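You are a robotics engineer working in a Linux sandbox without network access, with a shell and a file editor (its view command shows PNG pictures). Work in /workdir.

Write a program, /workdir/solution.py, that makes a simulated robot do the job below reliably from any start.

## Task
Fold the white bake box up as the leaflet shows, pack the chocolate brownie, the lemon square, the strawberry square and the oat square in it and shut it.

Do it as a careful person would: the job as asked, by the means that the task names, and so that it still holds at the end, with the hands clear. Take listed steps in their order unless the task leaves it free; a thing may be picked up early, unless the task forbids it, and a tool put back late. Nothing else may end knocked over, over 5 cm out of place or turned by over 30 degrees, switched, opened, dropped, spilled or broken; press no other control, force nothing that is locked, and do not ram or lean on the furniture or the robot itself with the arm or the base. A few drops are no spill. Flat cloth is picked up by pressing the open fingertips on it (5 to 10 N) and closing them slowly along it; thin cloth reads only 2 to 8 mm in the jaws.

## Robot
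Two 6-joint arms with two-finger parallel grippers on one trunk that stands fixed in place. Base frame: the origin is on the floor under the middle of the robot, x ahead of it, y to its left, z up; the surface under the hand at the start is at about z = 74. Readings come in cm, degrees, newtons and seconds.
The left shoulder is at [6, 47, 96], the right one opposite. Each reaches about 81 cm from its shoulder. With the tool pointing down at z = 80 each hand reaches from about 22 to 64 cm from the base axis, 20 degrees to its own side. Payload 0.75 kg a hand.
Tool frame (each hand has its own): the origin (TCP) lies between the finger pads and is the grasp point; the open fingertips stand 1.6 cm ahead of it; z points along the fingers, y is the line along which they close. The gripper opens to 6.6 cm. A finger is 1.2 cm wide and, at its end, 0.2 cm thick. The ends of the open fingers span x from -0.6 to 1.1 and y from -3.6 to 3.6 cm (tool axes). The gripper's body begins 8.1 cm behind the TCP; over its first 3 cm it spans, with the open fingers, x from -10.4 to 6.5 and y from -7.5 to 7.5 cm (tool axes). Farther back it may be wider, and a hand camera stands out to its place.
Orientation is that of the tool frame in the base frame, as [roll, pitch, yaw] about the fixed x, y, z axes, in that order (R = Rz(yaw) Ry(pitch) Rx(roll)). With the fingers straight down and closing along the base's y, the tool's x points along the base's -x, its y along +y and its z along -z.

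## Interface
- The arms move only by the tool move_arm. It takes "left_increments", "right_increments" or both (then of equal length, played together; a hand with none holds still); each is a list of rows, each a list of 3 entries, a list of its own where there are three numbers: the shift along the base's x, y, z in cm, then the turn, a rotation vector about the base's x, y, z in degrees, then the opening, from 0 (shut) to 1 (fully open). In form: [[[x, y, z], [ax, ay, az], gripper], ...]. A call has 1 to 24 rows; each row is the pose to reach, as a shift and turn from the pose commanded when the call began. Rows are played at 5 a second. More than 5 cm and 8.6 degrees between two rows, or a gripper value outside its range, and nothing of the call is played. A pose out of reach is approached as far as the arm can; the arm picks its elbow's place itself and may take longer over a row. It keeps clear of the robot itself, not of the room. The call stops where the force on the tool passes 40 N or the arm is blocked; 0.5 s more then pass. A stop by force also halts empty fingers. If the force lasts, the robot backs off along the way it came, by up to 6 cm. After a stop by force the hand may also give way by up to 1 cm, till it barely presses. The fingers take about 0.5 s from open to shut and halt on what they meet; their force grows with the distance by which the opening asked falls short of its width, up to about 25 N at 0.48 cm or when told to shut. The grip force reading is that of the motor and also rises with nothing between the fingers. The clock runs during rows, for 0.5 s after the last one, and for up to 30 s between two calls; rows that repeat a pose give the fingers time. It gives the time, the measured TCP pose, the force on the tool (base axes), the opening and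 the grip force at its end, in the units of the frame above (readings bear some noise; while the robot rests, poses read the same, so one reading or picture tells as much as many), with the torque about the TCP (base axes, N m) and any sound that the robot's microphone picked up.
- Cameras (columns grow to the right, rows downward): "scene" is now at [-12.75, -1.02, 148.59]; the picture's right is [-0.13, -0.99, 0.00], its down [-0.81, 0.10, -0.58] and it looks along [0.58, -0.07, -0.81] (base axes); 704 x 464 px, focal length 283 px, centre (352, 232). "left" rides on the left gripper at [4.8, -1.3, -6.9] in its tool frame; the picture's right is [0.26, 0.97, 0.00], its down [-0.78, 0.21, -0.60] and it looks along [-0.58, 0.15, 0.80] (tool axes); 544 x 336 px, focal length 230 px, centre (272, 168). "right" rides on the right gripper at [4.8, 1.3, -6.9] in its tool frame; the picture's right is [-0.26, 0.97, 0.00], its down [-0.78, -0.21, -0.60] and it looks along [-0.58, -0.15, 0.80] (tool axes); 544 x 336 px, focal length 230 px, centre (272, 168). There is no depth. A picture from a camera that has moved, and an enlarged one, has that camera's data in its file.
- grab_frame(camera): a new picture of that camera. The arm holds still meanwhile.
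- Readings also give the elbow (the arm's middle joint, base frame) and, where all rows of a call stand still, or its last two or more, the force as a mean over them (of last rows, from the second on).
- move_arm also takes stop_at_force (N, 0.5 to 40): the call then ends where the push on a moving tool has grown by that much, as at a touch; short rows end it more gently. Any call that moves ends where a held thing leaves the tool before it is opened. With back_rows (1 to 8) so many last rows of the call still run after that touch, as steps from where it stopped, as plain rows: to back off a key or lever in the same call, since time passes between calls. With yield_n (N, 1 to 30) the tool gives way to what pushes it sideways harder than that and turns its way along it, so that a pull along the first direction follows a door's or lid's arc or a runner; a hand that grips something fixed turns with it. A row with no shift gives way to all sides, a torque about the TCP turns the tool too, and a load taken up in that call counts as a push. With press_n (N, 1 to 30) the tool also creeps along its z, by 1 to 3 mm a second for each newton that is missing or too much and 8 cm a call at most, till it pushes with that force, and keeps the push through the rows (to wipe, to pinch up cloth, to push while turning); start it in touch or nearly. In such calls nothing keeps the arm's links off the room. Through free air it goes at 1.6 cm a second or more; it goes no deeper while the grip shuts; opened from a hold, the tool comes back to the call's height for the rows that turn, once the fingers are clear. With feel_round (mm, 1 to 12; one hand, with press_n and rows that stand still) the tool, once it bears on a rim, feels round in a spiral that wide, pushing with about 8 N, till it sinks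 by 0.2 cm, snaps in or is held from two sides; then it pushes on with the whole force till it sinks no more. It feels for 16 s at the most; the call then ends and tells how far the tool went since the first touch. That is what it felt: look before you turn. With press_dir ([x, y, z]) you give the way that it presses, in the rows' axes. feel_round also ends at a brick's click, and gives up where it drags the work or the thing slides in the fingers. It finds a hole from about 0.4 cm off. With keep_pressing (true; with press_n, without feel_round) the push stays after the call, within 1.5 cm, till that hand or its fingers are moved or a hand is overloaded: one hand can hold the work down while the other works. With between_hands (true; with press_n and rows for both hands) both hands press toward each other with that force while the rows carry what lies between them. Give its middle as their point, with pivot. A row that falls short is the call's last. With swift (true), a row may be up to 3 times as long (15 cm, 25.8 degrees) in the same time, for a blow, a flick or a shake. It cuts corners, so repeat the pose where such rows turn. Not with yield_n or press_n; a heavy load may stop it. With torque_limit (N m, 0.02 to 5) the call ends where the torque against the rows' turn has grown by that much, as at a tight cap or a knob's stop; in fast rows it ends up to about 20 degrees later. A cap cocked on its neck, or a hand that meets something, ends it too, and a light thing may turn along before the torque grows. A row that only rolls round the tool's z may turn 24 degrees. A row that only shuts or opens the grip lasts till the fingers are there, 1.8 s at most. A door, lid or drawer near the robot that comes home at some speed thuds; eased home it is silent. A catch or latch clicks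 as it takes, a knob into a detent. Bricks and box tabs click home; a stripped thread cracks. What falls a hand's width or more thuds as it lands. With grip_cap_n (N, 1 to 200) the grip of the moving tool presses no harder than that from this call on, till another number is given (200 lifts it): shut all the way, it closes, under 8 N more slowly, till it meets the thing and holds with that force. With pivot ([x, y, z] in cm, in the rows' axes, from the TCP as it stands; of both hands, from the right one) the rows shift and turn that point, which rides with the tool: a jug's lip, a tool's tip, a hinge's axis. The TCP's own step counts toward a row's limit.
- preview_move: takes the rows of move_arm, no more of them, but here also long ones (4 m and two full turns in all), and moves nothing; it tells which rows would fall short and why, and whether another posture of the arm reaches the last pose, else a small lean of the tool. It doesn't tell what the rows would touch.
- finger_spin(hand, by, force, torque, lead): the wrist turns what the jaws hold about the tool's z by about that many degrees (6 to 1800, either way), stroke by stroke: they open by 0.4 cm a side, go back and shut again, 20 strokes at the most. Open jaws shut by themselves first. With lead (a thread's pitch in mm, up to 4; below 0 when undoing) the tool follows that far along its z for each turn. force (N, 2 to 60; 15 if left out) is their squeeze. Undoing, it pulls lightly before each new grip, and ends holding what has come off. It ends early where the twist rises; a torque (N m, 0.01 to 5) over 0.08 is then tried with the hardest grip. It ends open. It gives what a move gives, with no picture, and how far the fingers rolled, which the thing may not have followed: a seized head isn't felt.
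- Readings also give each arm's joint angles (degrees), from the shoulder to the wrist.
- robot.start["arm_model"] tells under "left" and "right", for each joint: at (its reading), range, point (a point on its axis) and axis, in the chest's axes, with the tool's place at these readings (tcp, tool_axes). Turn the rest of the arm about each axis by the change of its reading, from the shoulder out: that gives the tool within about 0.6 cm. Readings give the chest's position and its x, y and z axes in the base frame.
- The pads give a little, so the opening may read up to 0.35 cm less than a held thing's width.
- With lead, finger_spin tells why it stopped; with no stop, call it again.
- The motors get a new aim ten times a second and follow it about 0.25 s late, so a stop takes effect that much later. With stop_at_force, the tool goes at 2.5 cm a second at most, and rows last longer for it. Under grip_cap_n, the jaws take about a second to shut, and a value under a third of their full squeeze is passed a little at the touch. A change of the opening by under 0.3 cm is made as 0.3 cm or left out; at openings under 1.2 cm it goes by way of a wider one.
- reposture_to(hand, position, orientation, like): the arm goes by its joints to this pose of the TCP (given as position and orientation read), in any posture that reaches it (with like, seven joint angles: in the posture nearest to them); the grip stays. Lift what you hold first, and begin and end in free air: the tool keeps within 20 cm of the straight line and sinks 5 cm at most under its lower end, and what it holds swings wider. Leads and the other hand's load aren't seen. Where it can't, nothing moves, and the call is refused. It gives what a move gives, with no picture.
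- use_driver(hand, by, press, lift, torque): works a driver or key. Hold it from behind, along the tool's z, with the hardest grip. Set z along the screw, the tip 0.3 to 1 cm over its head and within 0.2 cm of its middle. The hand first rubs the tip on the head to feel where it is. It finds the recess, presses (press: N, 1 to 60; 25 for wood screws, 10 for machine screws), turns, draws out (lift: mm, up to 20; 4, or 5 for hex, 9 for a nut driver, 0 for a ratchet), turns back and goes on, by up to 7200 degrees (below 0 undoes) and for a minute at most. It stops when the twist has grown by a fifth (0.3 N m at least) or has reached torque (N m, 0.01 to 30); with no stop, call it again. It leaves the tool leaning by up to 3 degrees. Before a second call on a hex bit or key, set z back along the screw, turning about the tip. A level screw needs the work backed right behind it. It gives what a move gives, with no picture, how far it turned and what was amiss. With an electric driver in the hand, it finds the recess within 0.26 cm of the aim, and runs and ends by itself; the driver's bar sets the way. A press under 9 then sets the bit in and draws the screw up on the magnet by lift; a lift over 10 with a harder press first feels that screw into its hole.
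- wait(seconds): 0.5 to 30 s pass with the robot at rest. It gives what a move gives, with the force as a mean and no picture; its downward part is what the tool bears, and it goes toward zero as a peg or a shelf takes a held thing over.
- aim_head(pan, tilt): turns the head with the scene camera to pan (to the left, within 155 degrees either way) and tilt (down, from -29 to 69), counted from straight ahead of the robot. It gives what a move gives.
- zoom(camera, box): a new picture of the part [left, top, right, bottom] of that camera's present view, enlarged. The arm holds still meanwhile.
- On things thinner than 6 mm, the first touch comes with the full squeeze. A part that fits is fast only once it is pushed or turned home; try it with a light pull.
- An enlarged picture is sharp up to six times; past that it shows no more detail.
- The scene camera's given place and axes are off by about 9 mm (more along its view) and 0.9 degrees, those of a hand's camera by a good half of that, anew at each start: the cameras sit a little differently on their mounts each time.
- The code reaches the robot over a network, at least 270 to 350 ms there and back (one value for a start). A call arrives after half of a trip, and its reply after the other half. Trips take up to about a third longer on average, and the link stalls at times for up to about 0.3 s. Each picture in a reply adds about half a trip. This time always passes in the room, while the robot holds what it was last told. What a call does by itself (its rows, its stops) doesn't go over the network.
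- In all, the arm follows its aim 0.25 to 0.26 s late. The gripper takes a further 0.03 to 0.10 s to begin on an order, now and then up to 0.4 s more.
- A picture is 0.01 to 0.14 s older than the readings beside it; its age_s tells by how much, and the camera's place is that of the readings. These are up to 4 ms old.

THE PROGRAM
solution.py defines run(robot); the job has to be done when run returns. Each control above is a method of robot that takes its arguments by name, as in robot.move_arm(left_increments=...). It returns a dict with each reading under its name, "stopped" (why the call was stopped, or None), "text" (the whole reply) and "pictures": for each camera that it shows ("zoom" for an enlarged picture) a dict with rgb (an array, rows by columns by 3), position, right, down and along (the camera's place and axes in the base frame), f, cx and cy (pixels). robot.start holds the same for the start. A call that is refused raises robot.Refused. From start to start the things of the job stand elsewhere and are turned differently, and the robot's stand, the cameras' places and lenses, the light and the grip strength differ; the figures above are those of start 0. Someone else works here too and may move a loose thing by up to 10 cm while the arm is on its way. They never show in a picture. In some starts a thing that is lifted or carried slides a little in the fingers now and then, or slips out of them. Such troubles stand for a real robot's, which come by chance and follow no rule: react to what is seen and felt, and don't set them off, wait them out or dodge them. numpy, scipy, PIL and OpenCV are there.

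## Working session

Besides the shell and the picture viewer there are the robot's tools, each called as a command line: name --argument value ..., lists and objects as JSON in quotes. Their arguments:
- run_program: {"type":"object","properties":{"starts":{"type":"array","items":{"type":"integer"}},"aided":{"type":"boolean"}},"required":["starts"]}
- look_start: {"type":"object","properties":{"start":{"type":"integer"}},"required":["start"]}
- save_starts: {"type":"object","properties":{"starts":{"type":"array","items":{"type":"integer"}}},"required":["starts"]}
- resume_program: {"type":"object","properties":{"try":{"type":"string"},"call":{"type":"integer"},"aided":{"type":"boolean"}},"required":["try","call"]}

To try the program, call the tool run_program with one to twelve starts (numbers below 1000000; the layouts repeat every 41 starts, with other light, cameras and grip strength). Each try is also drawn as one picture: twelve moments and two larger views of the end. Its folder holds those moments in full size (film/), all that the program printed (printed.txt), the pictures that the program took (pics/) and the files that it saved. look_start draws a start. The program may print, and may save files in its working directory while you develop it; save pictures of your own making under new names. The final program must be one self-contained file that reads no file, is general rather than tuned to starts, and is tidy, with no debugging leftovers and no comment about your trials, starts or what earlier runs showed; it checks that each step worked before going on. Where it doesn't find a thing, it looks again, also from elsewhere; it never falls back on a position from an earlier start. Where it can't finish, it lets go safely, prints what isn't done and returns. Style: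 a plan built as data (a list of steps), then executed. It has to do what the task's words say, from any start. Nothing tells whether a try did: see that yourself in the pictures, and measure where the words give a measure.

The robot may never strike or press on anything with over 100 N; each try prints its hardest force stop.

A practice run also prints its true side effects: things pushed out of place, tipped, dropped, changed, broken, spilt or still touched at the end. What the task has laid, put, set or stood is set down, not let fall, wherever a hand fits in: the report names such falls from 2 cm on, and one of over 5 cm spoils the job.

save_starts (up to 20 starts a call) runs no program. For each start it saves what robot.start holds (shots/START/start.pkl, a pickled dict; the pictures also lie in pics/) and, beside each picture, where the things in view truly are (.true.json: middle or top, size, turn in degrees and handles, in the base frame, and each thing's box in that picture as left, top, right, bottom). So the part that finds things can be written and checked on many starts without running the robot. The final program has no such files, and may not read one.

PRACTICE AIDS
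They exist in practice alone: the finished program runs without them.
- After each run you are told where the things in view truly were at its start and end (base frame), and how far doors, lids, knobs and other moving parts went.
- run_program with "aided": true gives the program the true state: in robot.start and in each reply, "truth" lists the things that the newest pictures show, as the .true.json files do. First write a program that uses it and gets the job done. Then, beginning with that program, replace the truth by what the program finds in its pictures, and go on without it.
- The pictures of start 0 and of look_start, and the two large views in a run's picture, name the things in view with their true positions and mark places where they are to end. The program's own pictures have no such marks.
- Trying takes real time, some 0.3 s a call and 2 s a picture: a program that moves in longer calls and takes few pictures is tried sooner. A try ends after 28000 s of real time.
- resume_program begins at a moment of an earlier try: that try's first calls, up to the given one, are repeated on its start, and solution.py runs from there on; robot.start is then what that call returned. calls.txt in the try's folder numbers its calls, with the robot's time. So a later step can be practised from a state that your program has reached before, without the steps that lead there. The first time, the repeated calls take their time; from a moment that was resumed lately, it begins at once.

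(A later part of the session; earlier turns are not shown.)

```bash
cd /workdir; cat src/e_work.py
```

```text
# --------------------------------------------------------------------------
# The bench
# --------------------------------------------------------------------------

PLATFORM_FRONT, PLATFORM_TOP = 16.5, 83.3    # of the robot's own base
LEAFLET_FOOT, LEAFLET_SIDE = 52.0, 2.0       # the leaflet stands no nearer and no farther right
HEAD_TILT = 52
REST = {hand: Pose(np.array([24.0, 58.0 * s, 101.0]), pointing_down(heading(90 + 32 * s))) for hand, s in SIDE.items()}
LOOKOUT = {hand: Pose(np.array([36.0, 16.0 * s, 102.0]), pointing_down(heading(90))) for hand, s in SIDE.items()}


def other(hand):
    return "left" if hand == "right" else "right"


def posture(hand, pose):
    """The joint values for a pose, with the hand not flipped over."""
    q = inverse(hand, pose.tcp, pose.R)
    if q[4] < 0:
        q[3:] = (np.array([q[3] + np.pi, -q[4], q[5] + np.pi]) + np.pi) % (2 * np.pi) - np.pi
    return q


def slack(hand, *poses):
    """How far (degrees) the arm stays from its joints' ends and from a straight wrist or elbow in these poses."""
    def one(pose):
        q = posture(hand, pose)
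        return np.degrees(min(*(q - JOINT_LOW), *(JOINT_HIGH - q), q[2] - 0.4, q[4] - 0.25, 2.5 - abs(q[3]))) \
            - 5 * np.linalg.norm(forward(hand, q)[0] - pose.tcp)

    return min(map(one, poses))


def hands_apart(poses):
    """The gap between the two arms in these poses."""
    a, b = (arm_spheres(hand, posture(hand, pose), pose.opening) for hand, pose in poses.items())
    return (np.linalg.norm(a[:, None, :3] - b[:, :3], axis=2) - a[:, None, 3] - b[:, 3]).min()


def finger_points(pose):
    return np.vstack([finger_edges(s)[::5] + fingertip(s, pose.opening) for s in (-1, 1)]) @ pose.R.T + pose.tcp


class Bench:
    """The robot, and what is known of the things on the table."""

    def __init__(self, robot):
        self.rig = Rig(robot)
        self.sight, self.arms = self.rig.sight, self.rig.arms
        self.overview = None        # the scene camera's wide shot
        self.white = {}             # the card's colour in each camera
        self.near_edge, self.far_edge = PLATFORM_FRONT, LEAFLET_FOOT
        self.slate, self.cakes = None, {}
        self.holding = False        # whether the right hand holds the box down

    # ---- the box's frame

    def axes(self):
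        return about_z(np.radians(self.sight.place[2]))

    def at(self, x, y, z=0.0):
        return np.array([*self.sight.place[:2], TABLE]) + self.axes() @ [x, y, z]

    def way(self, x, y):
        return self.axes() @ [x, y, 0.0]

    def within(self, point):
        """A point in the box's frame."""
        return (point - self.at(0, 0)) @ self.axes()

    def on(self, name, point, folds={}):
        """A point of a panel (given on the flat blank) and the panel's axes, as it stands or with other folds."""
        angles = [folds.get(panel, angle) for panel, angle in zip(PANELS, self.sight.folds)]
        R, t = (part[NUMBER[name]] for part in panel_frames(angles))
        return self.at(*(R @ point + t)), self.axes() @ R

    def corners(self):
        return np.vstack(box_corners(self.sight.folds)) @ self.axes().T + self.at(0, 0)

    @contextmanager
    def supposing(self, place):
        """Reckon for a while as if the box stood elsewhere."""
        index, actual = self.sight.PART["place"], self.sight.place
        self.sight.x[index] = place
        try:
            yield
        finally:
            self.sight.x[index] = actual

    # ---- room for the hands

    def clearance(self, hand, pose, but=(), fingers=False):
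        """How far the gripper's body, or the whole gripper, stays from the box, leaving some panels aside."""
        balls = hand_spheres(hand, pose.opening)
        balls[:, :3] = balls[:, :3] @ pose.R.T + pose.tcp
        if fingers:
            balls = np.vstack([balls, np.insert(finger_points(pose), 3, 0, axis=1)])
        middles, gaps = self.within(balls[:, :3]), []
        for (name, panel), R, t in zip(PANELS.items(), *panel_frames(self.sight.folds)):
            if not set(lineage(name)) & set(but):
                local = (middles - t) @ R
                gaps.append(np.hypot(np.maximum(panel.beyond(local), 0), local[:, 2]) - balls[:, 3])
        return np.min(gaps) - CARD / 2

    def room(self, hand, pose):
        """How far the gripper's body stays from the table, the robot's platform and the leaflet's stand."""
        balls = hand_spheres(hand, pose.opening)
        x, y, z = (balls[:, :3] @ pose.R.T + pose.tcp).T
        platform = np.maximum(x - PLATFORM_FRONT, z - PLATFORM_TOP) - 2
        leaflet = np.maximum(LEAFLET_SIDE - y, 0.85 * (self.far_edge - x) + 0.5 * (z - TABLE))
        return (np.min([z - TABLE, platform, leaflet], 0) - balls[:, 3]).min()

    def ease(self, hand, *poses):
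        """How well an arm takes these poses: below zero it does not, at one it does so with ease."""
        return min(1, slack(hand, *poses) / 8, *(0.5 + self.room(hand, pose) / 5 for pose in poses))

    def clear_of_slate(self, place, *parts):
        """A place for the box, moved to the left until these rectangles of its frame miss the slate."""
        place, slate = np.array(place, float), placed(rectangle(-SLATE_HALF, SLATE_HALF), self.slate)
        while any(overlap(placed(rectangle(*part), place), slate) for part in parts):
            place[1] += 0.25
        return place

    # ---- moving

    def move(self, hand, *poses, **options):
        self.rig.move({hand: poses}, **options)

    def home_in(self, hand, within=0.2):
        """Bring a hand that bears little or no load closer to where it was sent."""
        arm = self.arms[hand]
        for _ in range(3):
            if np.linalg.norm(arm.now().tcp - arm.wanted.tcp) > within:
                arm.make_up()
                self.move(hand, arm.wanted)

    def travel(self, hand, goal, height=None):
        """Go up, over by the joints and down to a pose. The height to keep may be a function of the place."""
        arm, height = self.arms[hand], height or self.corners()[:, 2].max() - TABLE + 3
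        start, arm.extra = arm.wanted.but(push=np.zeros(3)), np.zeros(6)

        def raised(pose):
            least = TABLE + (height(pose.tip) if callable(height) else height)
            return pose.shifted(UP * max(0.0, least - pose.tip[2]))

        start, over = raised(start), raised(goal)
        if arm.adrift:
            self.move(hand, start)
            self.rig.settle(hand)
        a, b = inverse(hand, start.tcp, start.R, arm.q_wanted), posture(hand, over)
        path = []
        for share in np.linspace(0, 1, int(np.degrees(abs(b - a).max()) / 6) + 2):
            tcp, R = forward(hand, a + (b - a) * share)
            pose = Pose(tcp + R @ fingertip(0, 0), R, goal.gap if share > 0.3 else start.gap)
            pose.tip[2] = TABLE if callable(height) else max(pose.tip[2], min(start.tip[2], over.tip[2]))
            path.append(raised(pose) if callable(height) else pose)
        self.move(hand, *path, goal, step=4.5, spin=8.0, hold=2, free=True)

    def approach(self, hand, goal, height=None):
        """Travel to a pose near the box, and make sure that the box still stands where it stood."""
        self.travel(hand, goal, height)
        evidence = self.sight.evidence(self.rig.close_up(self.overview, self.corners()), self.sight.x)
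        if np.isfinite(evidence).sum() > 30 and np.nanmean(evidence) < 0.5:
            raise Trouble("the box has been moved")

    def park(self, hand, height=None):
        if np.linalg.norm(self.arms[hand].wanted.tip - REST[hand].tip) > 1:
            self.travel(hand, REST[hand], height)

    def withdraw(self, hand):
        """Take a hand off whatever it touches."""
        arm = self.arms[hand]
        self.holding &= hand != "right"
        if np.linalg.norm(arm.wanted.tip - REST[hand].tip) > 1:
            pose = arm.wanted.but(push=np.zeros(3), width=None)
            if arm.width > 0.2:
                pose.gap = min(FULL_GAP, arm.width + 1)
            self.move(hand, pose.shifted(-pose.R[:, 2] * 0.6), pose.shifted(UP * 2 - pose.R[:, 2] * 5), step=2)

    def bear_down(self, hand, pose, force):
        """Press on, from a pose in touch, until the arm's reading shows a force."""
        push = force + 4
        for _ in range(4):
            self.move(hand, pose.but(push=-push * UP), step=1.2, hold=2)
            lack = force - self.arms[hand].force[2]
            if lack < 2.5:
                break
            push += min(lack, 9)

    def hold_down(self, hand, pose, force):
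        self.approach(hand, pose.shifted(UP * 4))
        self.move(hand, pose.shifted(UP * 0.6), hold=2)
        self.home_in(hand, 0.3)
        self.bear_down(hand, pose, force)
        self.holding |= hand == "right"

    def let_go(self):
        if self.holding:
            self.withdraw("right")
            self.park("right")

    # ---- looking

    def look(self):
        return self.sight.see(self.rig.close_up(self.overview, self.corners()))

    def turn_head(self, pan):
        self.rig.act("aim_head", pan=pan, tilt=HEAD_TILT)
        self.overview = self.rig.shot()
        return self.overview

    def wide_shots(self):
        """Shots of the table from one standpoint after another, for as long as they are asked for."""
        self.let_go()
        for hand in SIDE:
            self.park(hand, 24)
        yield self.turn_head(0)
        for hand in SIDE:
            self.travel(hand, LOOKOUT[hand], 26)
            yield self.rig.shot(hand)
            self.park(hand, 26)
        yield self.turn_head(15)

    def search(self):
        """Find the box wherever it stands."""
        for shot in self.wide_shots():
            self.sight.search(shot)
            if self.sight.see(self.rig.close_up(shot, self.corners())):
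                return
        raise Trouble("the box was not found")

    def check(self):
        """Clear the view and see how the box stands now."""
        for hand in ["left"] if self.holding else SIDE:
            self.park(hand)
        self.sight.loosen(0.5, 1.5)
        if not self.look():
            self.sight.loosen(1.0, 8.0)
            self.search()

    def base_height(self, point):
        """How high the ground is under a cake at a place."""
        if outside(point, self.sight.place, 8) < 0:
            return CARD
        return SLATE_HEIGHT if outside(point, self.slate, SLATE_HALF) < 0 else 0.0

    def find_cakes(self):
        """Find the slate and all the cakes."""
        self.cakes = {}
        for wide in self.wide_shots():
            if not wide.hand:
                self.slate = find_slate(self.sight, wide, self.white[None])
            spots = spot_cakes(self.sight, wide, self.white[wide.hand])
            for name in [name for name in TINTS if name not in self.cakes]:
                for spot in spots[name]:
                    if all(np.linalg.norm(spot - cake.middle) > 4 for cake in self.cakes.values()):
                        middle = np.array([*spot[:2], TABLE + self.base_height(spot) + CAKE_HEIGHT / 2])
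                        shot = self.rig.close_up(wide, spot + 2.5 * CAKE_CORNERS)
                        cake = fit_cake(self.sight, shot, self.white[wide.hand], middle, 1.5)
                        if cake.fit > PLAIN_FIT:
                            self.cakes[name] = cake
                            break
            if len(self.cakes) == len(TINTS):
                return
        raise Trouble("not found: " + ", ".join(set(TINTS) - set(self.cakes)))


# --------------------------------------------------------------------------
# Getting to know the table, the arms and the cameras
# --------------------------------------------------------------------------

def viewpoints(bench, hand, count):
    """Varied poses from which a hand's camera sees much of the blank's outline."""
    lens, random, poses = bench.rig.shot(hand), np.random.default_rng(1), []
    edges = EDGE_POINT[EDGE_CUT] @ bench.axes().T + bench.at(0, 0)
    for _ in range(4000):
        toward, closing = map(heading, random.uniform(0, 360, 2))
        pose = Pose(random.uniform([24, -25, TABLE + 7], [48, 55, TABLE + 17]),
                    leaning(toward, random.uniform(0, 35)) @ pointing_down(closing))
        seen = ((edges - pose.tcp) @ pose.R - lens.p) @ lens.R
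        uv = lens.pixels(seen)
        shown = (uv > 10).all(1) & (uv < [534, 115]).all(1) & (seen[:, 2] < 40)
        if shown.sum() > 90 and slack(hand, pose) > 6:
            x, _, _, radius = arm_spheres(hand, posture(hand, pose), FULL_GAP).T
            if (x + radius).max() < 54 and (x - radius)[:21].min() > PLATFORM_FRONT + 2:
                poses.append(pose)
    joints = np.array([posture(hand, pose) for pose in poses]) * [3, 2, 2, 1.5, 1.5, 1]
    chosen = [0]
    while len(chosen) < min(count, len(poses)):
        chosen.append(np.argmax(np.linalg.norm(joints[:, None] - joints[chosen], axis=2).min(1)))
    return [poses[k] for k in sorted(chosen, key=lambda k: joints[k, 5])]


def survey(bench, _):
    """Find the flat blank, and learn the arms' and cameras' errors from views of it."""
    sight = bench.sight
    sight.reset()
    bench.search()
    first, views = sight.x.copy(), {}
    for hand in SIDE:
        views[hand] = []
        for pose in viewpoints(bench, hand, 10):
            bench.travel(hand, pose, 12)
            shot = bench.rig.shot(hand)
            if sight.see(shot):
                views[hand].append(shot)
        bench.park(hand, 24)
    views[None] = [bench.rig.close_up(bench.turn_head(0), bench.corners())]
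    if sight.agreement(views[None][0], first) < 0.7 or min(len(views[hand]) for hand in SIDE) < 6:
        raise Trouble("the blank was moved or hardly seen")
    estimate = sight.x
    sight.reset()
    sight.expect_place(estimate[sight.PART["place"]], 2.0)
    sight.x, sight.P = sight.refine(views[None] + views["left"] + views["right"], estimate)
    sight.keep_errors()
    bench.white = {camera: np.median([shot.white for shot in shots], 0) for camera, shots in views.items()}
    bench.near_edge = find_table_edge(sight, bench.overview, bench.corners()[:, 0].min() - 1)
    bench.far_edge = max(LEAFLET_FOOT, bench.corners()[:, 0].max() - 5)
    bench.find_cakes()


# --------------------------------------------------------------------------
# Sliding the box
# --------------------------------------------------------------------------

def slide(bench, goal, force=24):
    """Press both fingertips on the flat back wall and take the box to a place (x, y, yaw).

    The box only turns with the fingers while it slides, so a short way is made longer by a detour.
    """
    start, ahead = bench.sight.place, bench.within(bench.corners())[:, 1].min()
    spare = max(0.0, abs(goal[2] - start[2]) / 1.5 - np.linalg.norm((goal - start)[:2])) / 2
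    places = [start, bench.clear_of_slate((start + goal) / 2 + [0, spare, 0], ((-10, ahead - 1), (10, 0))), goal]

    def poses_for(x, lean, side):
        for place in places:
            with bench.supposing(place):
                yield Pose(bench.at(x, 12.1, CARD + 0.6 * sine(lean)),
                           leaning(bench.way(0, 1), lean) @ pointing_down(bench.way(side, 0)))

    ways = [list(poses_for(x, lean, side)) for lean in (0, 15, 28) for x in (0, -2, 2, 4) for side in (-1, 1)]
    poses = max(ways, key=lambda way: bench.ease("left", *way))
    bench.approach("left", poses[0].shifted(UP * 3))
    bench.sight.expect_place(goal, 1.5)
    bench.move("left", poses[0].shifted(UP * 0.3), poses[0].but(push=-force * UP), step=1.2)
    path = []
    for a, b in zip(poses, poses[1:]):
        push = force * (0.45 * unit(b.tip - a.tip) - UP)
        path += [a.but(push=push), b.but(push=push)]
    bench.move("left", *path, poses[-1].but(push=-force * UP), step=1.5, spin=3, hold=2)
    bench.move("left", poses[-1].shifted(UP * 0.5), poses[-1].shifted(UP * 8))


def bring(bench, goal, leeway):
    """Slide the box to a place, unless it stands there already to within the leeway."""
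    for attempt in range(4):
        miss = abs(bench.sight.place - goal)
        if (miss < ([0.8, 0.8, 2.5] if attempt else leeway)).all():
            return
        bench.let_go()
        slide(bench, goal)
        bench.check()
    if (abs(bench.sight.place - goal) > [2, 2, 6]).any():
        raise Trouble("the box does not slide to its place")
```

```bash
cd /workdir; cat src/f_fold.py; cat roll.py
```

```text
# --------------------------------------------------------------------------
# Folding
# --------------------------------------------------------------------------

def best_closing(hand, along, poses_for):
    """Of the two ways round that the fingers can close along a line, the one that suits the arm."""
    return max((along, -along), key=lambda c: min(slack(hand, pose) for pose in poses_for(c)))


def sine(degrees):
    return np.sin(np.radians(degrees))


def cosine(degrees):
    return np.cos(np.radians(degrees))


@dataclass
class Lever:
    """One finger stands on the box a little inside a crease; the other bears on the panel beyond it.

    While the hand rolls over the standing finger, the panel's edge clings to the other one's pad.
    Once the panel stands steeply enough to the pad, it slides, and closing the fingers folds it on.
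    """
    middle: np.ndarray    # of the crease
    out: np.ndarray
    length: float
    start: float
    inset: float
    side: int = 1         # which finger stands
    skew: float = 0.0     # how far the hand leans along the crease, to keep its wrist bent
    SLIDES = 55

    def clinging(self, roll):
        rise = sine(self.start) + self.inset / self.length * sine(roll)
        return max(self.start, roll + np.degrees(np.arcsin(min(sine(self.SLIDES + 1), rise))))

    def farthest(self, roll):
        if self.clinging(roll) - roll < self.SLIDES:
            return self.clinging(roll)
        return roll + np.degrees(np.arccos(max(-1.0, (0.45 - self.inset * cosine(roll)) / self.length)))

    def flattening(self, angle):
        """The roll at which the free fingertip bears on a panel that is folded far over."""
        radius = self.length - 1.35
        return bearing([self.inset + radius * cosine(angle), radius * sine(angle) - CARD / 2 * cosine(angle)])

    def width(self, roll, angle):
        """The opening that holds the panel at an angle."""
        if angle - roll < 90:
            return self.inset * cosine(roll) + self.length * cosine(angle - roll) + CARD / 2 * sine(angle - roll)
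        return (self.inset * sine(angle) + CARD / 2) / sine(angle - roll)

    def pose(self, roll, angle=None, press=0.0):
        """The hand at a roll, open or holding the panel at an angle."""
        raised = CARD / 2 + 0.2 * sine(max(roll, 0)) + 0.6 * sine(abs(self.skew)) * cosine(roll)
        R = leaning(-self.out, roll) @ turn(self.out, self.skew) @ pointing_down(-self.side * self.out)
        pose = Pose(self.middle - self.out * self.inset + UP * raised, R, side=self.side, push=-press * UP)
        if angle is None:
            return pose
        width = min(FULL_GAP, self.width(roll, angle))
        return pose.but(width=width, gap=width - 1.3 * (angle - roll < self.SLIDES))


def lever_for(bench, crease, edge_panel, edge, side=1, skew=0.0):
    panel = PANELS[crease]
    middle, out = bench.at(*panel.crease[:2], CARD / 2), bench.way(*panel.out[:2])
    chord = bench.on(edge_panel, edge)[0] - middle
    reach, rise = chord @ out, chord[2]
    inset = min(4.6, FULL_GAP - 0.45 - max(reach, 0) - 0.04 * rise)
    return Lever(middle, out, np.hypot(reach, rise), bearing([reach, rise]), inset, side, skew)


def widest_roll(bench, hand, lever, crease, goal):
    """How far the hand can roll before the arm runs out of reach or the gripper meets the box."""
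    for roll in range(42, 14, -2):
        poses = [lever.pose(0), lever.pose(roll / 2), lever.pose(roll, min(goal, lever.farthest(roll)))]
        if min(slack(hand, pose) for pose in poses) > 3 and bench.clearance(hand, poses[-1], [crease]) > 0.3:
            break
    return roll


def stroke(bench, hand, crease, edge_panel, edge, goal, tilt=-3.0):
    """Lever a panel toward an angle."""
    arm = bench.arms[hand]
    options = [lever_for(bench, crease, edge_panel, edge, side, skew) for skew in (0, -5, 5, -10, 10, -14, 14)
               for side in (-1, 1)]
    rolls = range(0, 17 if options[0].start < 4 else 41, 8)
    lever = max(options, key=lambda option: min(6, *(slack(hand, option.pose(roll)) for roll in rolls)))
    bench.travel(hand, lever.pose(0).shifted(UP * 7))
    bench.check(hand)
    lever = lever_for(bench, crease, edge_panel, edge, lever.side, lever.skew)
    roll, first = widest_roll(bench, hand, lever, crease, goal), min(0.0, 0.15 * lever.start + tilt)
    wanted = np.interp(lever.start, [10, 45], [26, 19])
    stand = lever.pose(first)
    bench.move(hand, stand.shifted(UP * 1.5), stand.shifted(UP * 0.8), step=2, hold=2)
    bench.home_in(hand, 0.25)
    bench.move(hand, stand.shifted(UP * 0.1), lever.pose(first, press=wanted + 3), step=0.9, hold=2)
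    miss = (arm.now(lever.side).tip - stand.tip) * [1, 1, 0]
    lever.inset -= miss @ lever.out
    lever.middle += miss - lever.out * (miss @ lever.out)

    def press():
        return np.clip(-arm.wanted.push[2] + 0.7 * (wanted - arm.force[2]), wanted - 6, wanted + 14)

    with suppress(Trouble):
        bench.move(hand, lever.pose(first, lever.start, press()), jaw=0.4, hold=4, grip_cap_n=13)
        for reached in np.linspace(0, roll, 5)[1:]:
            angle = min(goal, lever.clinging(reached))
            bench.move(hand, lever.pose(reached, angle, press()), spin=3, jaw=0.3, hold=0,
                       grip_cap_n=18 if lever.start < 4 else 9)
            if lever.start < 12 and arm.width < lever.width(reached, angle) - 1.1:
                break
        state(bench, f'{AB(crease)} k{lever.skew} {lever.start:.0f} r{reached:.0f} {angle:.0f} w{lever.width(reached, angle):.2f}', hand)
        if goal > 150 and lever.inset > lever.length + 0.2 and angle > 80:
            def roll_at(a):
                return min(reached, np.interp(a, [angle, 135], [reached, lever.flattening(135)]), lever.flattening(max(a, 135)))

            path = [lever.pose(roll_at(a), a, 32) for a in np.linspace(angle, goal, 10)]
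            for part in (path[:4], path[4:7], path[7:]):
                bench.move(hand, *part, spin=4, jaw=0.5, hold=1, grip_cap_n=14)
                state(bench, ' flat w%.2f' % part[-1].opening, hand)
            bench.move(hand, *[pose.but(push=-15 * UP) for pose in path[::-2]], spin=6, jaw=0.9, hold=0)
        else:
            last = min(goal, lever.farthest(reached), reached + 108)
            while angle + 1 < last and arm.width < lever.width(reached, angle) + 0.35:
                angle = min(angle + 20, last)
                bench.move(hand, lever.pose(reached, angle, press() + 6), jaw=0.35, hold=2, grip_cap_n=14)
                state(bench, f' to {angle:.0f} w{lever.width(reached, angle):.2f}', hand)
    with suppress(Trouble):
        reached = np.degrees(np.arcsin(arm.now().R[:, 2] @ lever.out))
        eased = lever.pose(reached, press=9).but(gap=arm.width + 0.3)
        bench.move(hand, eased, eased, lever.pose(0.7 * reached, press=9), lever.pose(2, press=6), jaw=0.45, hold=0)
    bench.move(hand, lever.pose(2).shifted(UP * 0.8), lever.pose(0).shifted(UP * 7))


def hands_apart(poses):
    """The gap between the two arms in these poses."""
    a, b = (arm_spheres(hand, posture(hand, pose), pose.opening) for hand, pose in poses.items())
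    return (np.linalg.norm(a[:, None, :3] - b[:, :3], axis=2) - a[:, None, 3] - b[:, 3]).min()


def other(hand):
    return "left" if hand == "right" else "right"


def holding_pose(bench, hand, spot, others):
    """How a hand best presses both fingertips on a flat spot while the other goes through some poses."""
    def merit(pose):
        return min(slack(hand, pose) / 3, bench.clearance(hand, pose), 4,
                   *(hands_apart({hand: pose, other(hand): working}) for working in others))

    poses = []
    for lean in (15, 25, 35, 42):
        for toward in map(heading, SIDE[hand] * np.arange(60, 151, 15)):
            for s in (-1, 1):
                R = leaning(toward, lean) @ pointing_down(s * np.cross(UP, toward))
                poses.append(Pose(spot + UP * (CARD + 0.6 * sine(lean)), R))
    best = max(poses, key=merit)
    log('holder', merit(best), best.R[:, 2], best.R[:, 0])
    return best


def bear_down(bench, hand, pose, force, **options):
    """Press on, from a pose in touch, until the arm's reading shows a force."""
    push = force + 4
    for _ in range(4):
        bench.move(hand, pose.but(push=-push * UP), step=1.2, hold=2, **options)
        lack = force - bench.arms[hand].force[2]
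        if lack < 2.5:
            break
        push += min(lack, 9)


def hold_down(bench, hand, pose, force=17):
    bench.travel(hand, pose.shifted(UP * 4))
    bench.move(hand, pose.shifted(UP * 0.6), hold=2)
    bench.home_in(hand, 0.3)
    bear_down(bench, hand, pose, force)


def let_go(bench, hand):
    pose = bench.arms[hand].wanted.but(push=np.zeros(3))
    bench.move(hand, pose.shifted(UP * 0.6), pose.shifted(UP * 6), step=2)
    bench.travel(hand, REST[hand])


def flank(R, direction, height):
    """How far a finger stands out from its pad's middle in a direction, at a height over its tip."""
    x, y, _ = abs(direction @ R)
    return x * (0.6 + 0.25 * height) + y * (0.2 + 0.38 * height)


def sweep_poses(bench, name, R, angles):
    """The shut fingers, upright, as they push a panel that hangs on a flat one through these angles."""
    panel, poses = PANELS[name], []
    middle, out = bench.at(*panel.crease[:2], CARD / 2), bench.way(*panel.out[:2])
    for angle in angles:
        top = panel.length * sine(angle)
        z = top - 1.1 * sine(max(90, angle))
        at_face = (z * cosine(angle) + CARD / 2) / sine(angle) + flank(R, out, 0)
        at_edge = panel.length * cosine(angle) + CARD / 2 * sine(angle) + flank(R, out, top - z)
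        poses.append(Pose(middle + out * max(at_face, at_edge) + UP * z, R, 0.0))
    return poses


def sweep(bench, name, R, goal, force):
    start, out = bench.sight.fold(name), bench.way(*PANELS[name].out[:2])
    poses = sweep_poses(bench, name, R, [start, *np.linspace(start + 15, goal, 11)])
    low = min(1.4, poses[0].tip[2] - TABLE - 0.7) * (start < 65)
    before = poses[0].shifted(out * (0.8 + 0.38 * low) - UP * low)
    bench.travel("left", before.shifted(UP * 3))
    bench.move("left", before, hold=2)
    bench.home_in("left", 0.3)
    bench.move("left", *poses[1:6], hold=0)
    bench.move("left", *poses[6:], poses[-1].but(push=-force * (out * sine(goal) - UP * cosine(goal))), hold=3)
    back = sweep_poses(bench, name, R, np.linspace(goal, 70, 7))
    bench.move("left", *back, back[-1].shifted(out * 0.5 + UP * 4))


def touching(bench, name, spot, folds, R, side):
    """A finger (or both, shut: side 0) as it bears on a panel's outer face, its tip over a spot of the panel."""
    point, axes = bench.on(name, [*spot, 0], folds)
    local = finger_edges(side) @ R.T @ axes
    over = PANELS[name].beyond(local + [*spot, 0]) <= 0
    return Pose(point - axes[:, 2] * (local[over, 2].max() + CARD / 2), R, FULL_GAP * abs(side), side)


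def ear_poses(bench, name, angles, pinch):
    """A finger takes an ear round its crease.

    At first that is the outer finger, low down, where it hardly bends the side wall. To pinch, it is the
    inner one, and the outer one backs the side wall up.
    """
    panel = PANELS[name]
    sign, wall = int(np.sign(panel.crease[0])), min(bench.sight.fold(panel.parent), 84)
    inward, poses = bench.way(-sign, 0), []
    for angle in angles:
        radius = np.interp(angle, [0, 90], [3.8, 3.2 if pinch else 2.4])
        spot = (sign * (10.4 if pinch else 9.4), panel.crease[1] + panel.out[1] * radius)
        folds = {name: angle, panel.parent: wall}
        pose = touching(bench, name, spot, folds, pointing_down(sign * inward), sign if pinch else -sign)
        if pinch:
            behind = bench.on(panel.parent, [sign * 13, panel.crease[1], -CARD / 2], folds)[0]
            pose.gap = min(FULL_GAP, (pose.tip - behind) @ inward + np.interp(angle, [70, 95, 115], [1.5, 0.6, 0]))
        poses.append(pose)
    return poses


def fold_ear(bench, name, goal):
    start = bench.sight.fold(name)
    pinch = start > 35
    goal = goal if pinch else 105
    poses = ear_poses(bench, name, np.linspace(start, goal, 11), pinch)
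    before = poses[0].shifted(-1.3 * bench.on(name, PANELS[name].crease)[1][:, 2] * [1, 1, 0])
    bench.travel("left", before.shifted(UP * 5))
    bench.move("left", before, step=1.5, hold=2)
    bench.home_in("left", 0.3)
    bench.move("left", *poses[:6], jaw=0.6, hold=0, grip_cap_n=15)
    bench.move("left", *poses[6:], jaw=0.6, hold=2, grip_cap_n=15)
    back = ear_poses(bench, name, np.linspace(goal, 0.59 * goal - 22, 5), pinch)
    bench.move("left", *back, back[-1].shifted(UP * 5), jaw=0.8)


def pinch(bench, name, inset, gap):
    """Close the upright fingers on a wall, with the inner one standing on the floor."""
    levers = [replace(lever_for(bench, name, name, PANELS[name].crease, side), inset=inset) for side in (-1, 1)]
    lever = max(levers, key=lambda option: slack("left", option.pose(0)))
    stand = lever.pose(0, press=12)
    bench.travel("left", lever.pose(0).shifted(UP * 9))
    bench.move("left", lever.pose(0).shifted(UP * 0.8), hold=2)
    bench.home_in("left")
    bench.move("left", stand, step=1.5)
    bench.move("left", stand.but(gap=gap), jaw=0.4, hold=3, grip_cap_n=9)
    state(bench, ' pinch', 'left'); peek(bench,'pinch',bench.at(0,-8,6),8,None)
    bench.move("left", stand, lever.pose(0).shifted(UP * 0.8), lever.pose(0).shifted(UP * 9), jaw=0.6)
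def rolling(B,lean,outer,inner=None,gap=FULL_GAP,x=-1.5,tilt=12):
    """outer=(y,z) of the outer tip from the front crease."""
    R=leaning(B.way(-1,0),tilt)@leaning(B.way(0,-1),lean)@pointing_down(B.way(0,1))
    return Pose(B.at(x,-8.65+outer[0],outer[1]),R,gap,-1)
def roll_poses(B):
    fw=B.sight.fold('front wall'); out={}
    def face(a,r,off=0): return (-r*cosine(a)-(CARD/2+off)*sine(a),CARD/2+r*sine(a)-(CARD/2+off)*cosine(a))
    out['before']=[rolling(B,30,face(fw-3,4.0,1.2))]
    out['raise']=[rolling(B,30,face(a,4.0,.2*cosine(a))) for a in np.linspace(fw,89,6)]
    for tot,wt,lean,r in ((178,6,30,3.7),(195,7,28,3.7),(212,9,22,3.9),(226,12,12,4.3)):
        p,ax=B.on('inner wall',np.array([0,-14.25-r,-CARD/2]),{'front wall':89,'wall top':wt,'inner wall':tot-89-wt})
        _,y,z=(p-B.at(0,-8.65))@B.axes(); w=(y+.35)/cosine(lean)
        out[tot]=[rolling(B,lean,(-.35,z-w*sine(lean)),gap=w)]
    out['down']=[rolling(B,0,(-.35,1.0),gap=w-.2)]
    return out
def presser(B,spot):
    right=B.arms['right'].wanted; poses=[]
    for lean in (20,30,40):
        for t in range(30,121,15):
            for r in range(0,360,45):
                poses.append(Pose(spot,leaning(heading(t),lean)@pointing_down(heading(r)),0.))
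    merit=lambda p:min(slack('left',p)/3,hands_apart({'left':p,'right':right}),hands_apart({'left':p.shifted(-p.R[:,2]*5),'right':right}))
    best=max(poses,key=merit); log('presser',merit(best),best.R[:,2],best.R[:,0]); return best
def roll(B):
    h='right'; arm=B.arms[h]; P=roll_poses(B)
    hold=holding_pose(B,'left',B.at(0,1),[p[-1] for p in P.values()])
    hold_down(B,'left',hold,18)
    B.travel(h,P['before'][0].shifted(UP*6+B.way(0,-2))); B.check(h); P=roll_poses(B)
    B.move(h,P['before'][0],hold=2); B.home_in(h,.25)
    for k,p in P.items():
        B.move(h,*p,step=.6,jaw=.4,spin=3,hold=2,grip_cap_n=15); state(B,str(k),h)
    save(B,'down')
    last=p[-1]
    for g in (2.4,1.6):
        B.move(h,last.but(gap=g),jaw=.3,hold=2,grip_cap_n=15); state(B,'gap',h)
    last=last.but(gap=0,width=1.0).shifted(B.way(0,.15))
    B.move(h,last,hold=5,grip_cap_n=12); state(B,'squeezed 12',h); peek(B,'sq',B.at(0,-8,3),9,None)
    B.move(h,last,hold=5,grip_cap_n=200); state(B,'squeezed',h)
    B.move(h,last.but(gap=1.3,width=None),hold=3,grip_cap_n=200); state(B,'eased',h)
    pose=B.arms['left'].wanted.but(push=np.zeros(3)); B.move('left',pose.shifted(UP*.6),pose.shifted(UP*9+B.way(0,4)))
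    save(B,'eased')
    pr=presser(B,B.at(6,-8.2,5.6)); L='left'
    B.travel(L,pr.shifted(-pr.R[:,2]*12)); B.move(L,pr.shifted(-pr.R[:,2]*2+UP*.7),pr.shifted(UP*.7),hold=2); B.home_in(L); state(B,'over',L); peek(B,'over',B.at(0,-8,3),9,None)
    for f in (5,10,15,20,27):
        B.move(L,pr.shifted(-UP*.3).but(push=-f*UP),hold=3); state(B,'press %d'%f,L)
    peek(B,'pr',B.at(0,-8,3),9,None)
    B.move(L,pr.shifted(UP*1),pr.shifted(-pr.R[:,2]*8),hold=2); state(B,'off',L)
    B.move(h,last.but(gap=5,width=None).shifted(B.way(0,-1.5)),hold=2); state(B,'open',h); peek(B,'op',B.at(0,-8,3),9,None)
    save(B,'rolled')
```

```bash
cd /workdir; cat src/g_lid.py src/h_pack.py; cat old/exp_close.py
```

```text
# --------------------------------------------------------------------------
# The lid
# --------------------------------------------------------------------------

FRONT_ROLL = 1


def from_behind(bench, lean):
    return leaning(bench.way(0, 1), lean) @ pointing_down(bench.way(0, 1))


def on_flap(bench, lid, depth):
    """The shut fingers at the foot of the flap, that much deeper than touching it."""
    flap = bench.sight.fold("lid flap")
    beyond = (0.7 * cosine(flap) + CARD / 2) / sine(flap) + 0.15 - depth
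    tip = bench.on("lid", PANELS["lid flap"].crease + [0, beyond, 0.7], {"back wall": 0, "lid": lid})[0]
    return Pose(tip, from_behind(bench, 51), 0.0)


def on_back(bench, name, radius, wall, lid, lean=51):
    """The shut fingers on the outside of the back wall or the lid."""
    spot = (0, PANELS[name].crease[1] + radius)
    pose = touching(bench, name, spot, {"back wall": wall, "lid": lid}, from_behind(bench, lean), 0)
    return pose.shifted(UP * max(0.0, TABLE + 0.7 - pose.tip[2]))


def hold_front(bench):
    options = [Pose(bench.at(0, -7.85, 5.6), leaning(bench.way(0, -1), 40) @ pointing_down(bench.way(s, 0)))
               for s in (-1, 1)]
    hold_down(bench, "right", max(options, key=lambda pose: slack("right", pose)), 15)


def walk(bench, tag, path, every=1, **options):
    for k in range(0, len(path), every):
        bench.move("left", *path[k:k + every], step=1.5, hold=0, **options)
        state(bench, tag, "left")


def raise_lid(bench):
    start = on_flap(bench, 0, -3.2)
    bench.travel("left", start.shifted(UP * 5))
    bench.move("left", start, hold=2)
    bench.home_in("left", 0.3)
    walk(bench, 'scoop', [on_flap(bench, a, 0.65) for a in range(0, 101, 10)], 2)
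    walk(bench, 'back', [on_flap(bench, a, 0.65) for a in range(90, 39, -10)] + [on_flap(bench, 36, -2.5)], 4)
    save(bench, 'half')
    under = [on_back(bench, "lid", 13, 0, a, 70) for a in range(24, 81, 14)]
    down = [on_back(bench, "lid", r, 0, a, lean) for r, a, lean in ((8, 80, 60), (4, 78, 52), (1.6, 76, 51))]
    walk(bench, 'under', [under[0].shifted(bench.way(0, 5))] + under, 3)
    walk(bench, 'down', down)
    lift = [on_back(bench, "lid", 1.6, b, 74 - 0.25 * b) for b in range(0, 61, 12)]
    walk(bench, 'lift', lift, 2)
    walk(bench, 'lower', [on_back(bench, "lid", 1.6, b, 0.5 * b + 28) for b in (48, 36, 24, 12)], 2)
    save(bench, 'standing')
    push = [on_back(bench, "back wall", 3.8, b, 50) for b in (18, 30, 42, 54, 66, 78, 90)]
    walk(bench, 'push', [push[0].shifted(bench.way(0, 2.5))] + push, 2)
    peek(bench, 'pushed', bench.at(0, 4, 7), 18, None)
    save(bench, 'pushed')
    walk(bench, 'ease', push[-2:0:-1] + [push[1].shifted(bench.way(0, 8) + UP * 2)], 3)
    peek(bench, 'rest', bench.at(0, 8, 8), 20, None)


def at_front(bench, y, z, lean=38):
    """The right hand's open fingers side by side, their foremost corners at a place over or before the box."""
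    R = leaning(bench.way(0, -1), lean) @ pointing_down(bench.way(FRONT_ROLL, 0))
    return Pose(bench.at(0, y - 0.6 * cosine(lean), z - 0.6 * sine(lean)), R)


def astride(bench, wall, lean, gap=FULL_GAP):
    """The left hand with its lower fingertip on the back wall."""
    tip = bench.on("back wall", [0, PANELS["back wall"].crease[1] + 3.5, -CARD / 2], {"back wall": wall})[0]
    return Pose(tip, from_behind(bench, lean), gap, 1, push=0.11 * max(0, wall - 40) * bench.way(0, -1))


def bowing(bench, lid):
    """The same, bowed so far that the upper fingertip holds the lid at an angle."""
    slope = 90 - lid
    return astride(bench, 89, slope + np.degrees(np.arcsin(1.75 * cosine(slope) / FULL_GAP)))


def shut_lid(bench):
    stop = at_front(bench, -8.8, 4.2)
    bench.travel("right", stop.shifted(bench.way(0, -1.5) + UP * 4), 8)
    bench.move("right", stop.shifted(bench.way(0, -1.5)), stop, hold=2)
    bench.home_in("right"); state(bench, 'stop', 'right')
    first = on_back(bench, "back wall", 3.5, 32, 50)
    bench.travel("left", first.shifted(bench.way(0, 9) + UP * 3), 5)
    bench.move("left", first.shifted(bench.way(0, 2)), hold=2)
    bench.home_in("left", 0.3)
    walk(bench, 'push', [first, on_back(bench, "back wall", 3.5, 48, 50, 56), astride(bench, 62, 60, 0.0), astride(bench, 70, 64, 0.0)], 2)
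    walk(bench, 'open', [astride(bench, 70, 66), astride(bench, 80, 62), astride(bench, 89, 56)], jaw=1)
    walk(bench, 'bow', [bowing(bench, 62), bowing(bench, 72)], spin=4)
    peek(bench, 'bowed', bench.at(0, 0, 6), 16, None)
    bench.move("right", at_front(bench, -11.5, 4.5), at_front(bench, -11.5, 7.7), hold=2); state(bench, 'off', 'right')
    save(bench, 'bowed')
    for y, z in ((-9.5, 7.5), (-8.2, 6.7), (-6.7, 6.4)):
        bench.move("right", at_front(bench, y, z).but(push=2 * bench.way(0, 1)), step=0.8); state(bench, 'tuck', 'right')
    peek(bench, 'tucked', bench.at(0, -4, 6), 12, None)
    walk(bench, 'bow', [bowing(bench, 79)], spin=3)
    bench.rig.move({"left": [bowing(bench, 85)], "right": [at_front(bench, -7.8, 6.4)]}, spin=2); state(bench, 'in', 'left')
    bench.move("right", at_front(bench, -10, 6.6), at_front(bench, -9, 10), at_front(bench, -6.3, 9.5)); state(bench, 'over', 'right')
    peek(bench, 'in', bench.at(0, -4, 6), 12, None)
    save(bench, 'in')
    for f in (0, 8, 16):
        bench.move("right", at_front(bench, -6.5, 6.0).but(push=-f * UP), step=1, hold=2); state(bench, 'press', 'right')
    bench.move("left", bench.arms["left"].wanted.but(push=np.zeros(3)).shifted(bench.way(0, 2) + UP * 3)); state(bench, 'left off', 'left')
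    bench.travel("left", REST["left"])
    let_go(bench, "right"); state(bench, 'free')
    for _ in range(2):
        bench.rig.robot.wait(seconds=30); bench.check(None); state(bench, 'later')
    peek(bench, 'shut', bench.at(0, 0, 4), 14, None)


# --------------------------------------------------------------------------
# Packing
# --------------------------------------------------------------------------

SLOTS = [(3.1, 3.3), (-3.1, 3.3), (3.1, -2.9), (-3.1, -2.9)]
LEANS = [s * lean for lean in (1, 12, 20, 26, 31, 36, 41) for s in (-1, 1)]
CAKE_GRIP, SNUG, LOOSE = 4.0, CAKE_WIDTH - 1.0, CAKE_WIDTH + 0.5


def cake_grip(middle, closing, lean, gap=FULL_GAP):
    """The fingers on two sides of a cake, leaning about the line along which they close."""
    R = turn(heading(closing), lean) @ pointing_down(heading(closing))
    return Pose(middle + 0.8 * R[:, 2] * [1, 1, 0] + UP * (0.45 + 0.6 * sine(abs(lean)) - CAKE_HEIGHT / 2), R, gap)


def ease(hand, pose):
    """How well an arm comes down to a pose: below zero it does not, at one it does so with ease."""
    return min(slack(hand, pose) / 8, slack(hand, pose.shifted(UP * 7)) / 8, 0.5 + room(hand, pose) / 5, 1)


def picks(cakes):
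    """For each cake, hand and lean: how well it can be gripped, and along which bearing."""
    return {(name, hand, lean): max((ease(hand, cake_grip(cake.middle, cake.yaw + k, lean)), cake.yaw + k)
                                    for k in range(0, 360, 90))
            for name, cake in cakes.items() for hand in SIDE for lean in LEANS}


def slot_grip(bench, slot, closing, lean, gap=LOOSE):
    return cake_grip(bench.at(*slot, CARD + CAKE_HEIGHT / 2 + 0.2), bench.sight.place[2] + closing, lean, gap)


def slot_room(bench, slots):
    """For each slot, hand, lean and bearing in the box: how well the hand fits in."""
    return {(slot, hand, lean, k): 2 * bench.clearance(hand, slot_grip(bench, slot, k, lean), fingers=True)
            for slot in slots for hand in SIDE for lean in LEANS for k in range(0, 360, 90)}


def packing_plan(bench, taking, fitting):
    """The best way to give each cake a slot: its merit, and (cake, slot, hand, lean, both bearings) for each."""
    setting = {}
    for (slot, hand, lean, k), fit in fitting.items():
        if fit > 0:
            option = (min(fit, ease(hand, slot_grip(bench, slot, k, lean))), k)
            setting[slot, hand, lean] = max(option, setting.get((slot, hand, lean), option))
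    ways = {}
    for (name, hand, lean), (taken, bearing_there) in taking.items():
        for slot in SLOTS:
            laid, bearing_here = setting.get((slot, hand, lean), (-9, 0))
            way = (min(taken, laid) - abs(lean) / 200, name, slot, hand, lean, bearing_there, bearing_here)
            ways[name, slot] = max(way, ways.get((name, slot), way))
    names, slots = sorted({key[0] for key in taking}), sorted({key[0] for key in fitting})
    plans = [[ways[pair] for pair in zip(names, order)] for order in permutations(slots, len(names))]
    best = max(plans, key=lambda plan: min(plan)[0] + 0.02 * sum(way[0] for way in plan))
    return min(best)[0], sorted((way[1:] for way in best), key=lambda way: SLOTS.index(way[1]))


def find_cakes(bench, names):
    """Look over the table for these cakes, outside the box."""
    wide, white, cakes = bench.rig.shot(), bench.sight.white[None], {}
    bench.sight.block_arms(wide)
    spots = spot_cakes(bench.sight, wide, white)
    for name in sorted(names, key=lambda name: -abs(TINTS[name][2] - 0.3)):
        for spot in spots[name]:
            if in_tray(bench, spot) or any(np.linalg.norm(spot - cake.middle) < 4 for cake in cakes.values()):
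                continue
            shot = bench.rig.close_up(wide, spot + 3 * CAKE_CORNERS)
            bench.sight.block_arms(shot)
            cake = fit_cake(bench.sight, shot, white, np.array([*spot[:2], TABLE + SLATE_HEIGHT + CAKE_HEIGHT / 2]), 1.5)
            log(name, cake.middle, cake.yaw, cake.fit)
            if cake.fit > 0.3:
                cakes[name] = cake
                break
    return cakes


def in_tray(bench, point):
    return (abs((point - bench.at(0, 0)) @ bench.axes())[:2] < 8).all()


def take_cake(bench, cake, hand, lean, closing):
    arm = bench.arms[hand]
    bench.travel(hand, cake_grip(cake.middle, closing, lean).shifted(UP * 7))
    shot = bench.rig.shot(hand)
    bench.sight.block_arms(shot)
    seen = fit_cake(bench.sight, shot, bench.sight.white[hand], cake.middle, 1.8)
    log(' seen', seen.middle - cake.middle, seen.yaw - cake.yaw, seen.fit)
    if seen.fit < 0.3:
        raise Trouble("the cake is not where it was")
    pose = cake_grip(seen.middle, closing + (seen.yaw - closing + 45) % 90 - 45, lean)
    bench.move(hand, pose.shifted(UP * 2.4), hold=2)
    bench.home_in(hand)
    bench.move(hand, pose, step=1.2, hold=2)
    bench.home_in(hand, 0.25)
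    state(bench, ' at', hand)
    bench.move(hand, pose.but(gap=LOOSE + 0.2), hold=0)
    pose = pose.but(gap=SNUG)
    bench.move(hand, pose, hold=4, grip_cap_n=CAKE_GRIP)
    state(bench, ' grip', hand)
    bench.move(hand, pose.shifted(UP * 1), pose.shifted(UP * 3), step=1)
    state(bench, ' lifted', hand)


def set_cake(bench, hand, pose):
    held = pose.but(gap=SNUG)
    bench.travel(hand, held.shifted(UP * 6), 7)
    bench.home_in(hand, 0.3)
    bench.move(hand, held.shifted(UP * 2.3), step=1.5, hold=2)
    bench.home_in(hand)
    bench.move(hand, held, step=0.8, hold=2)
    bench.home_in(hand)
    state(bench, ' down', hand)
    bench.move(hand, pose, hold=3)
    bench.move(hand, pose.shifted(UP * 2), pose.shifted(UP * 8), step=2)
def main(B):
    restore(B,'084_start4/bowed'); cheat(B)
    L=B.arms['left']
    dy=-0.4
    for y,z in ((-11.5,9.4),(-9.3,9.2),(-8.0,8.3),(-6.9,7.9)):
        B.move('right',at_front(B,y+dy,z),step=.8); state(B,'tuck','right')
    peek(B,'tucked',B.at(0,-5,6),10,None)
    for l,y,z in ((76,-6.9,7.0),(80,-7.1,6.4),(83,-7.4,6.4)):
        B.rig.move({'left':[bowing(B,l)],'right':[at_front(B,y+dy,z)]},spin=2,step=.5); state(B,'bow','left'); state(B,'','right')
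    peek(B,'in',B.at(0,-5,6),10,None)
    B.move('right',at_front(B,-8.5+dy,6.7),at_front(B,-14,7),step=1); state(B,'off','right')
    save(B,'in')
    walk(B,'bow',[bowing(B,87),bowing(B,91),bowing(B,95)],spin=2)
    peek(B,'down',B.at(0,0,5),14,None)
    save(B,'down')
    p=L.wanted.but(push=np.zeros(3))
    B.move('left',p.shifted(B.way(0,.6)+UP*.6),p.shifted(B.way(0,2)+UP*3),step=.5); state(B,'left off','left')
    peek(B,'free',B.at(0,0,5),14,None)
    for _ in range(2):
        B.rig.robot.wait(seconds=30); B.check('right'); B.check('left'); state(B,'later')
    peek(B,'later',B.at(0,0,5),14,None); peek(B,'later',B.at(0,-8,5),9,'right')
    save(B,'shut')
```

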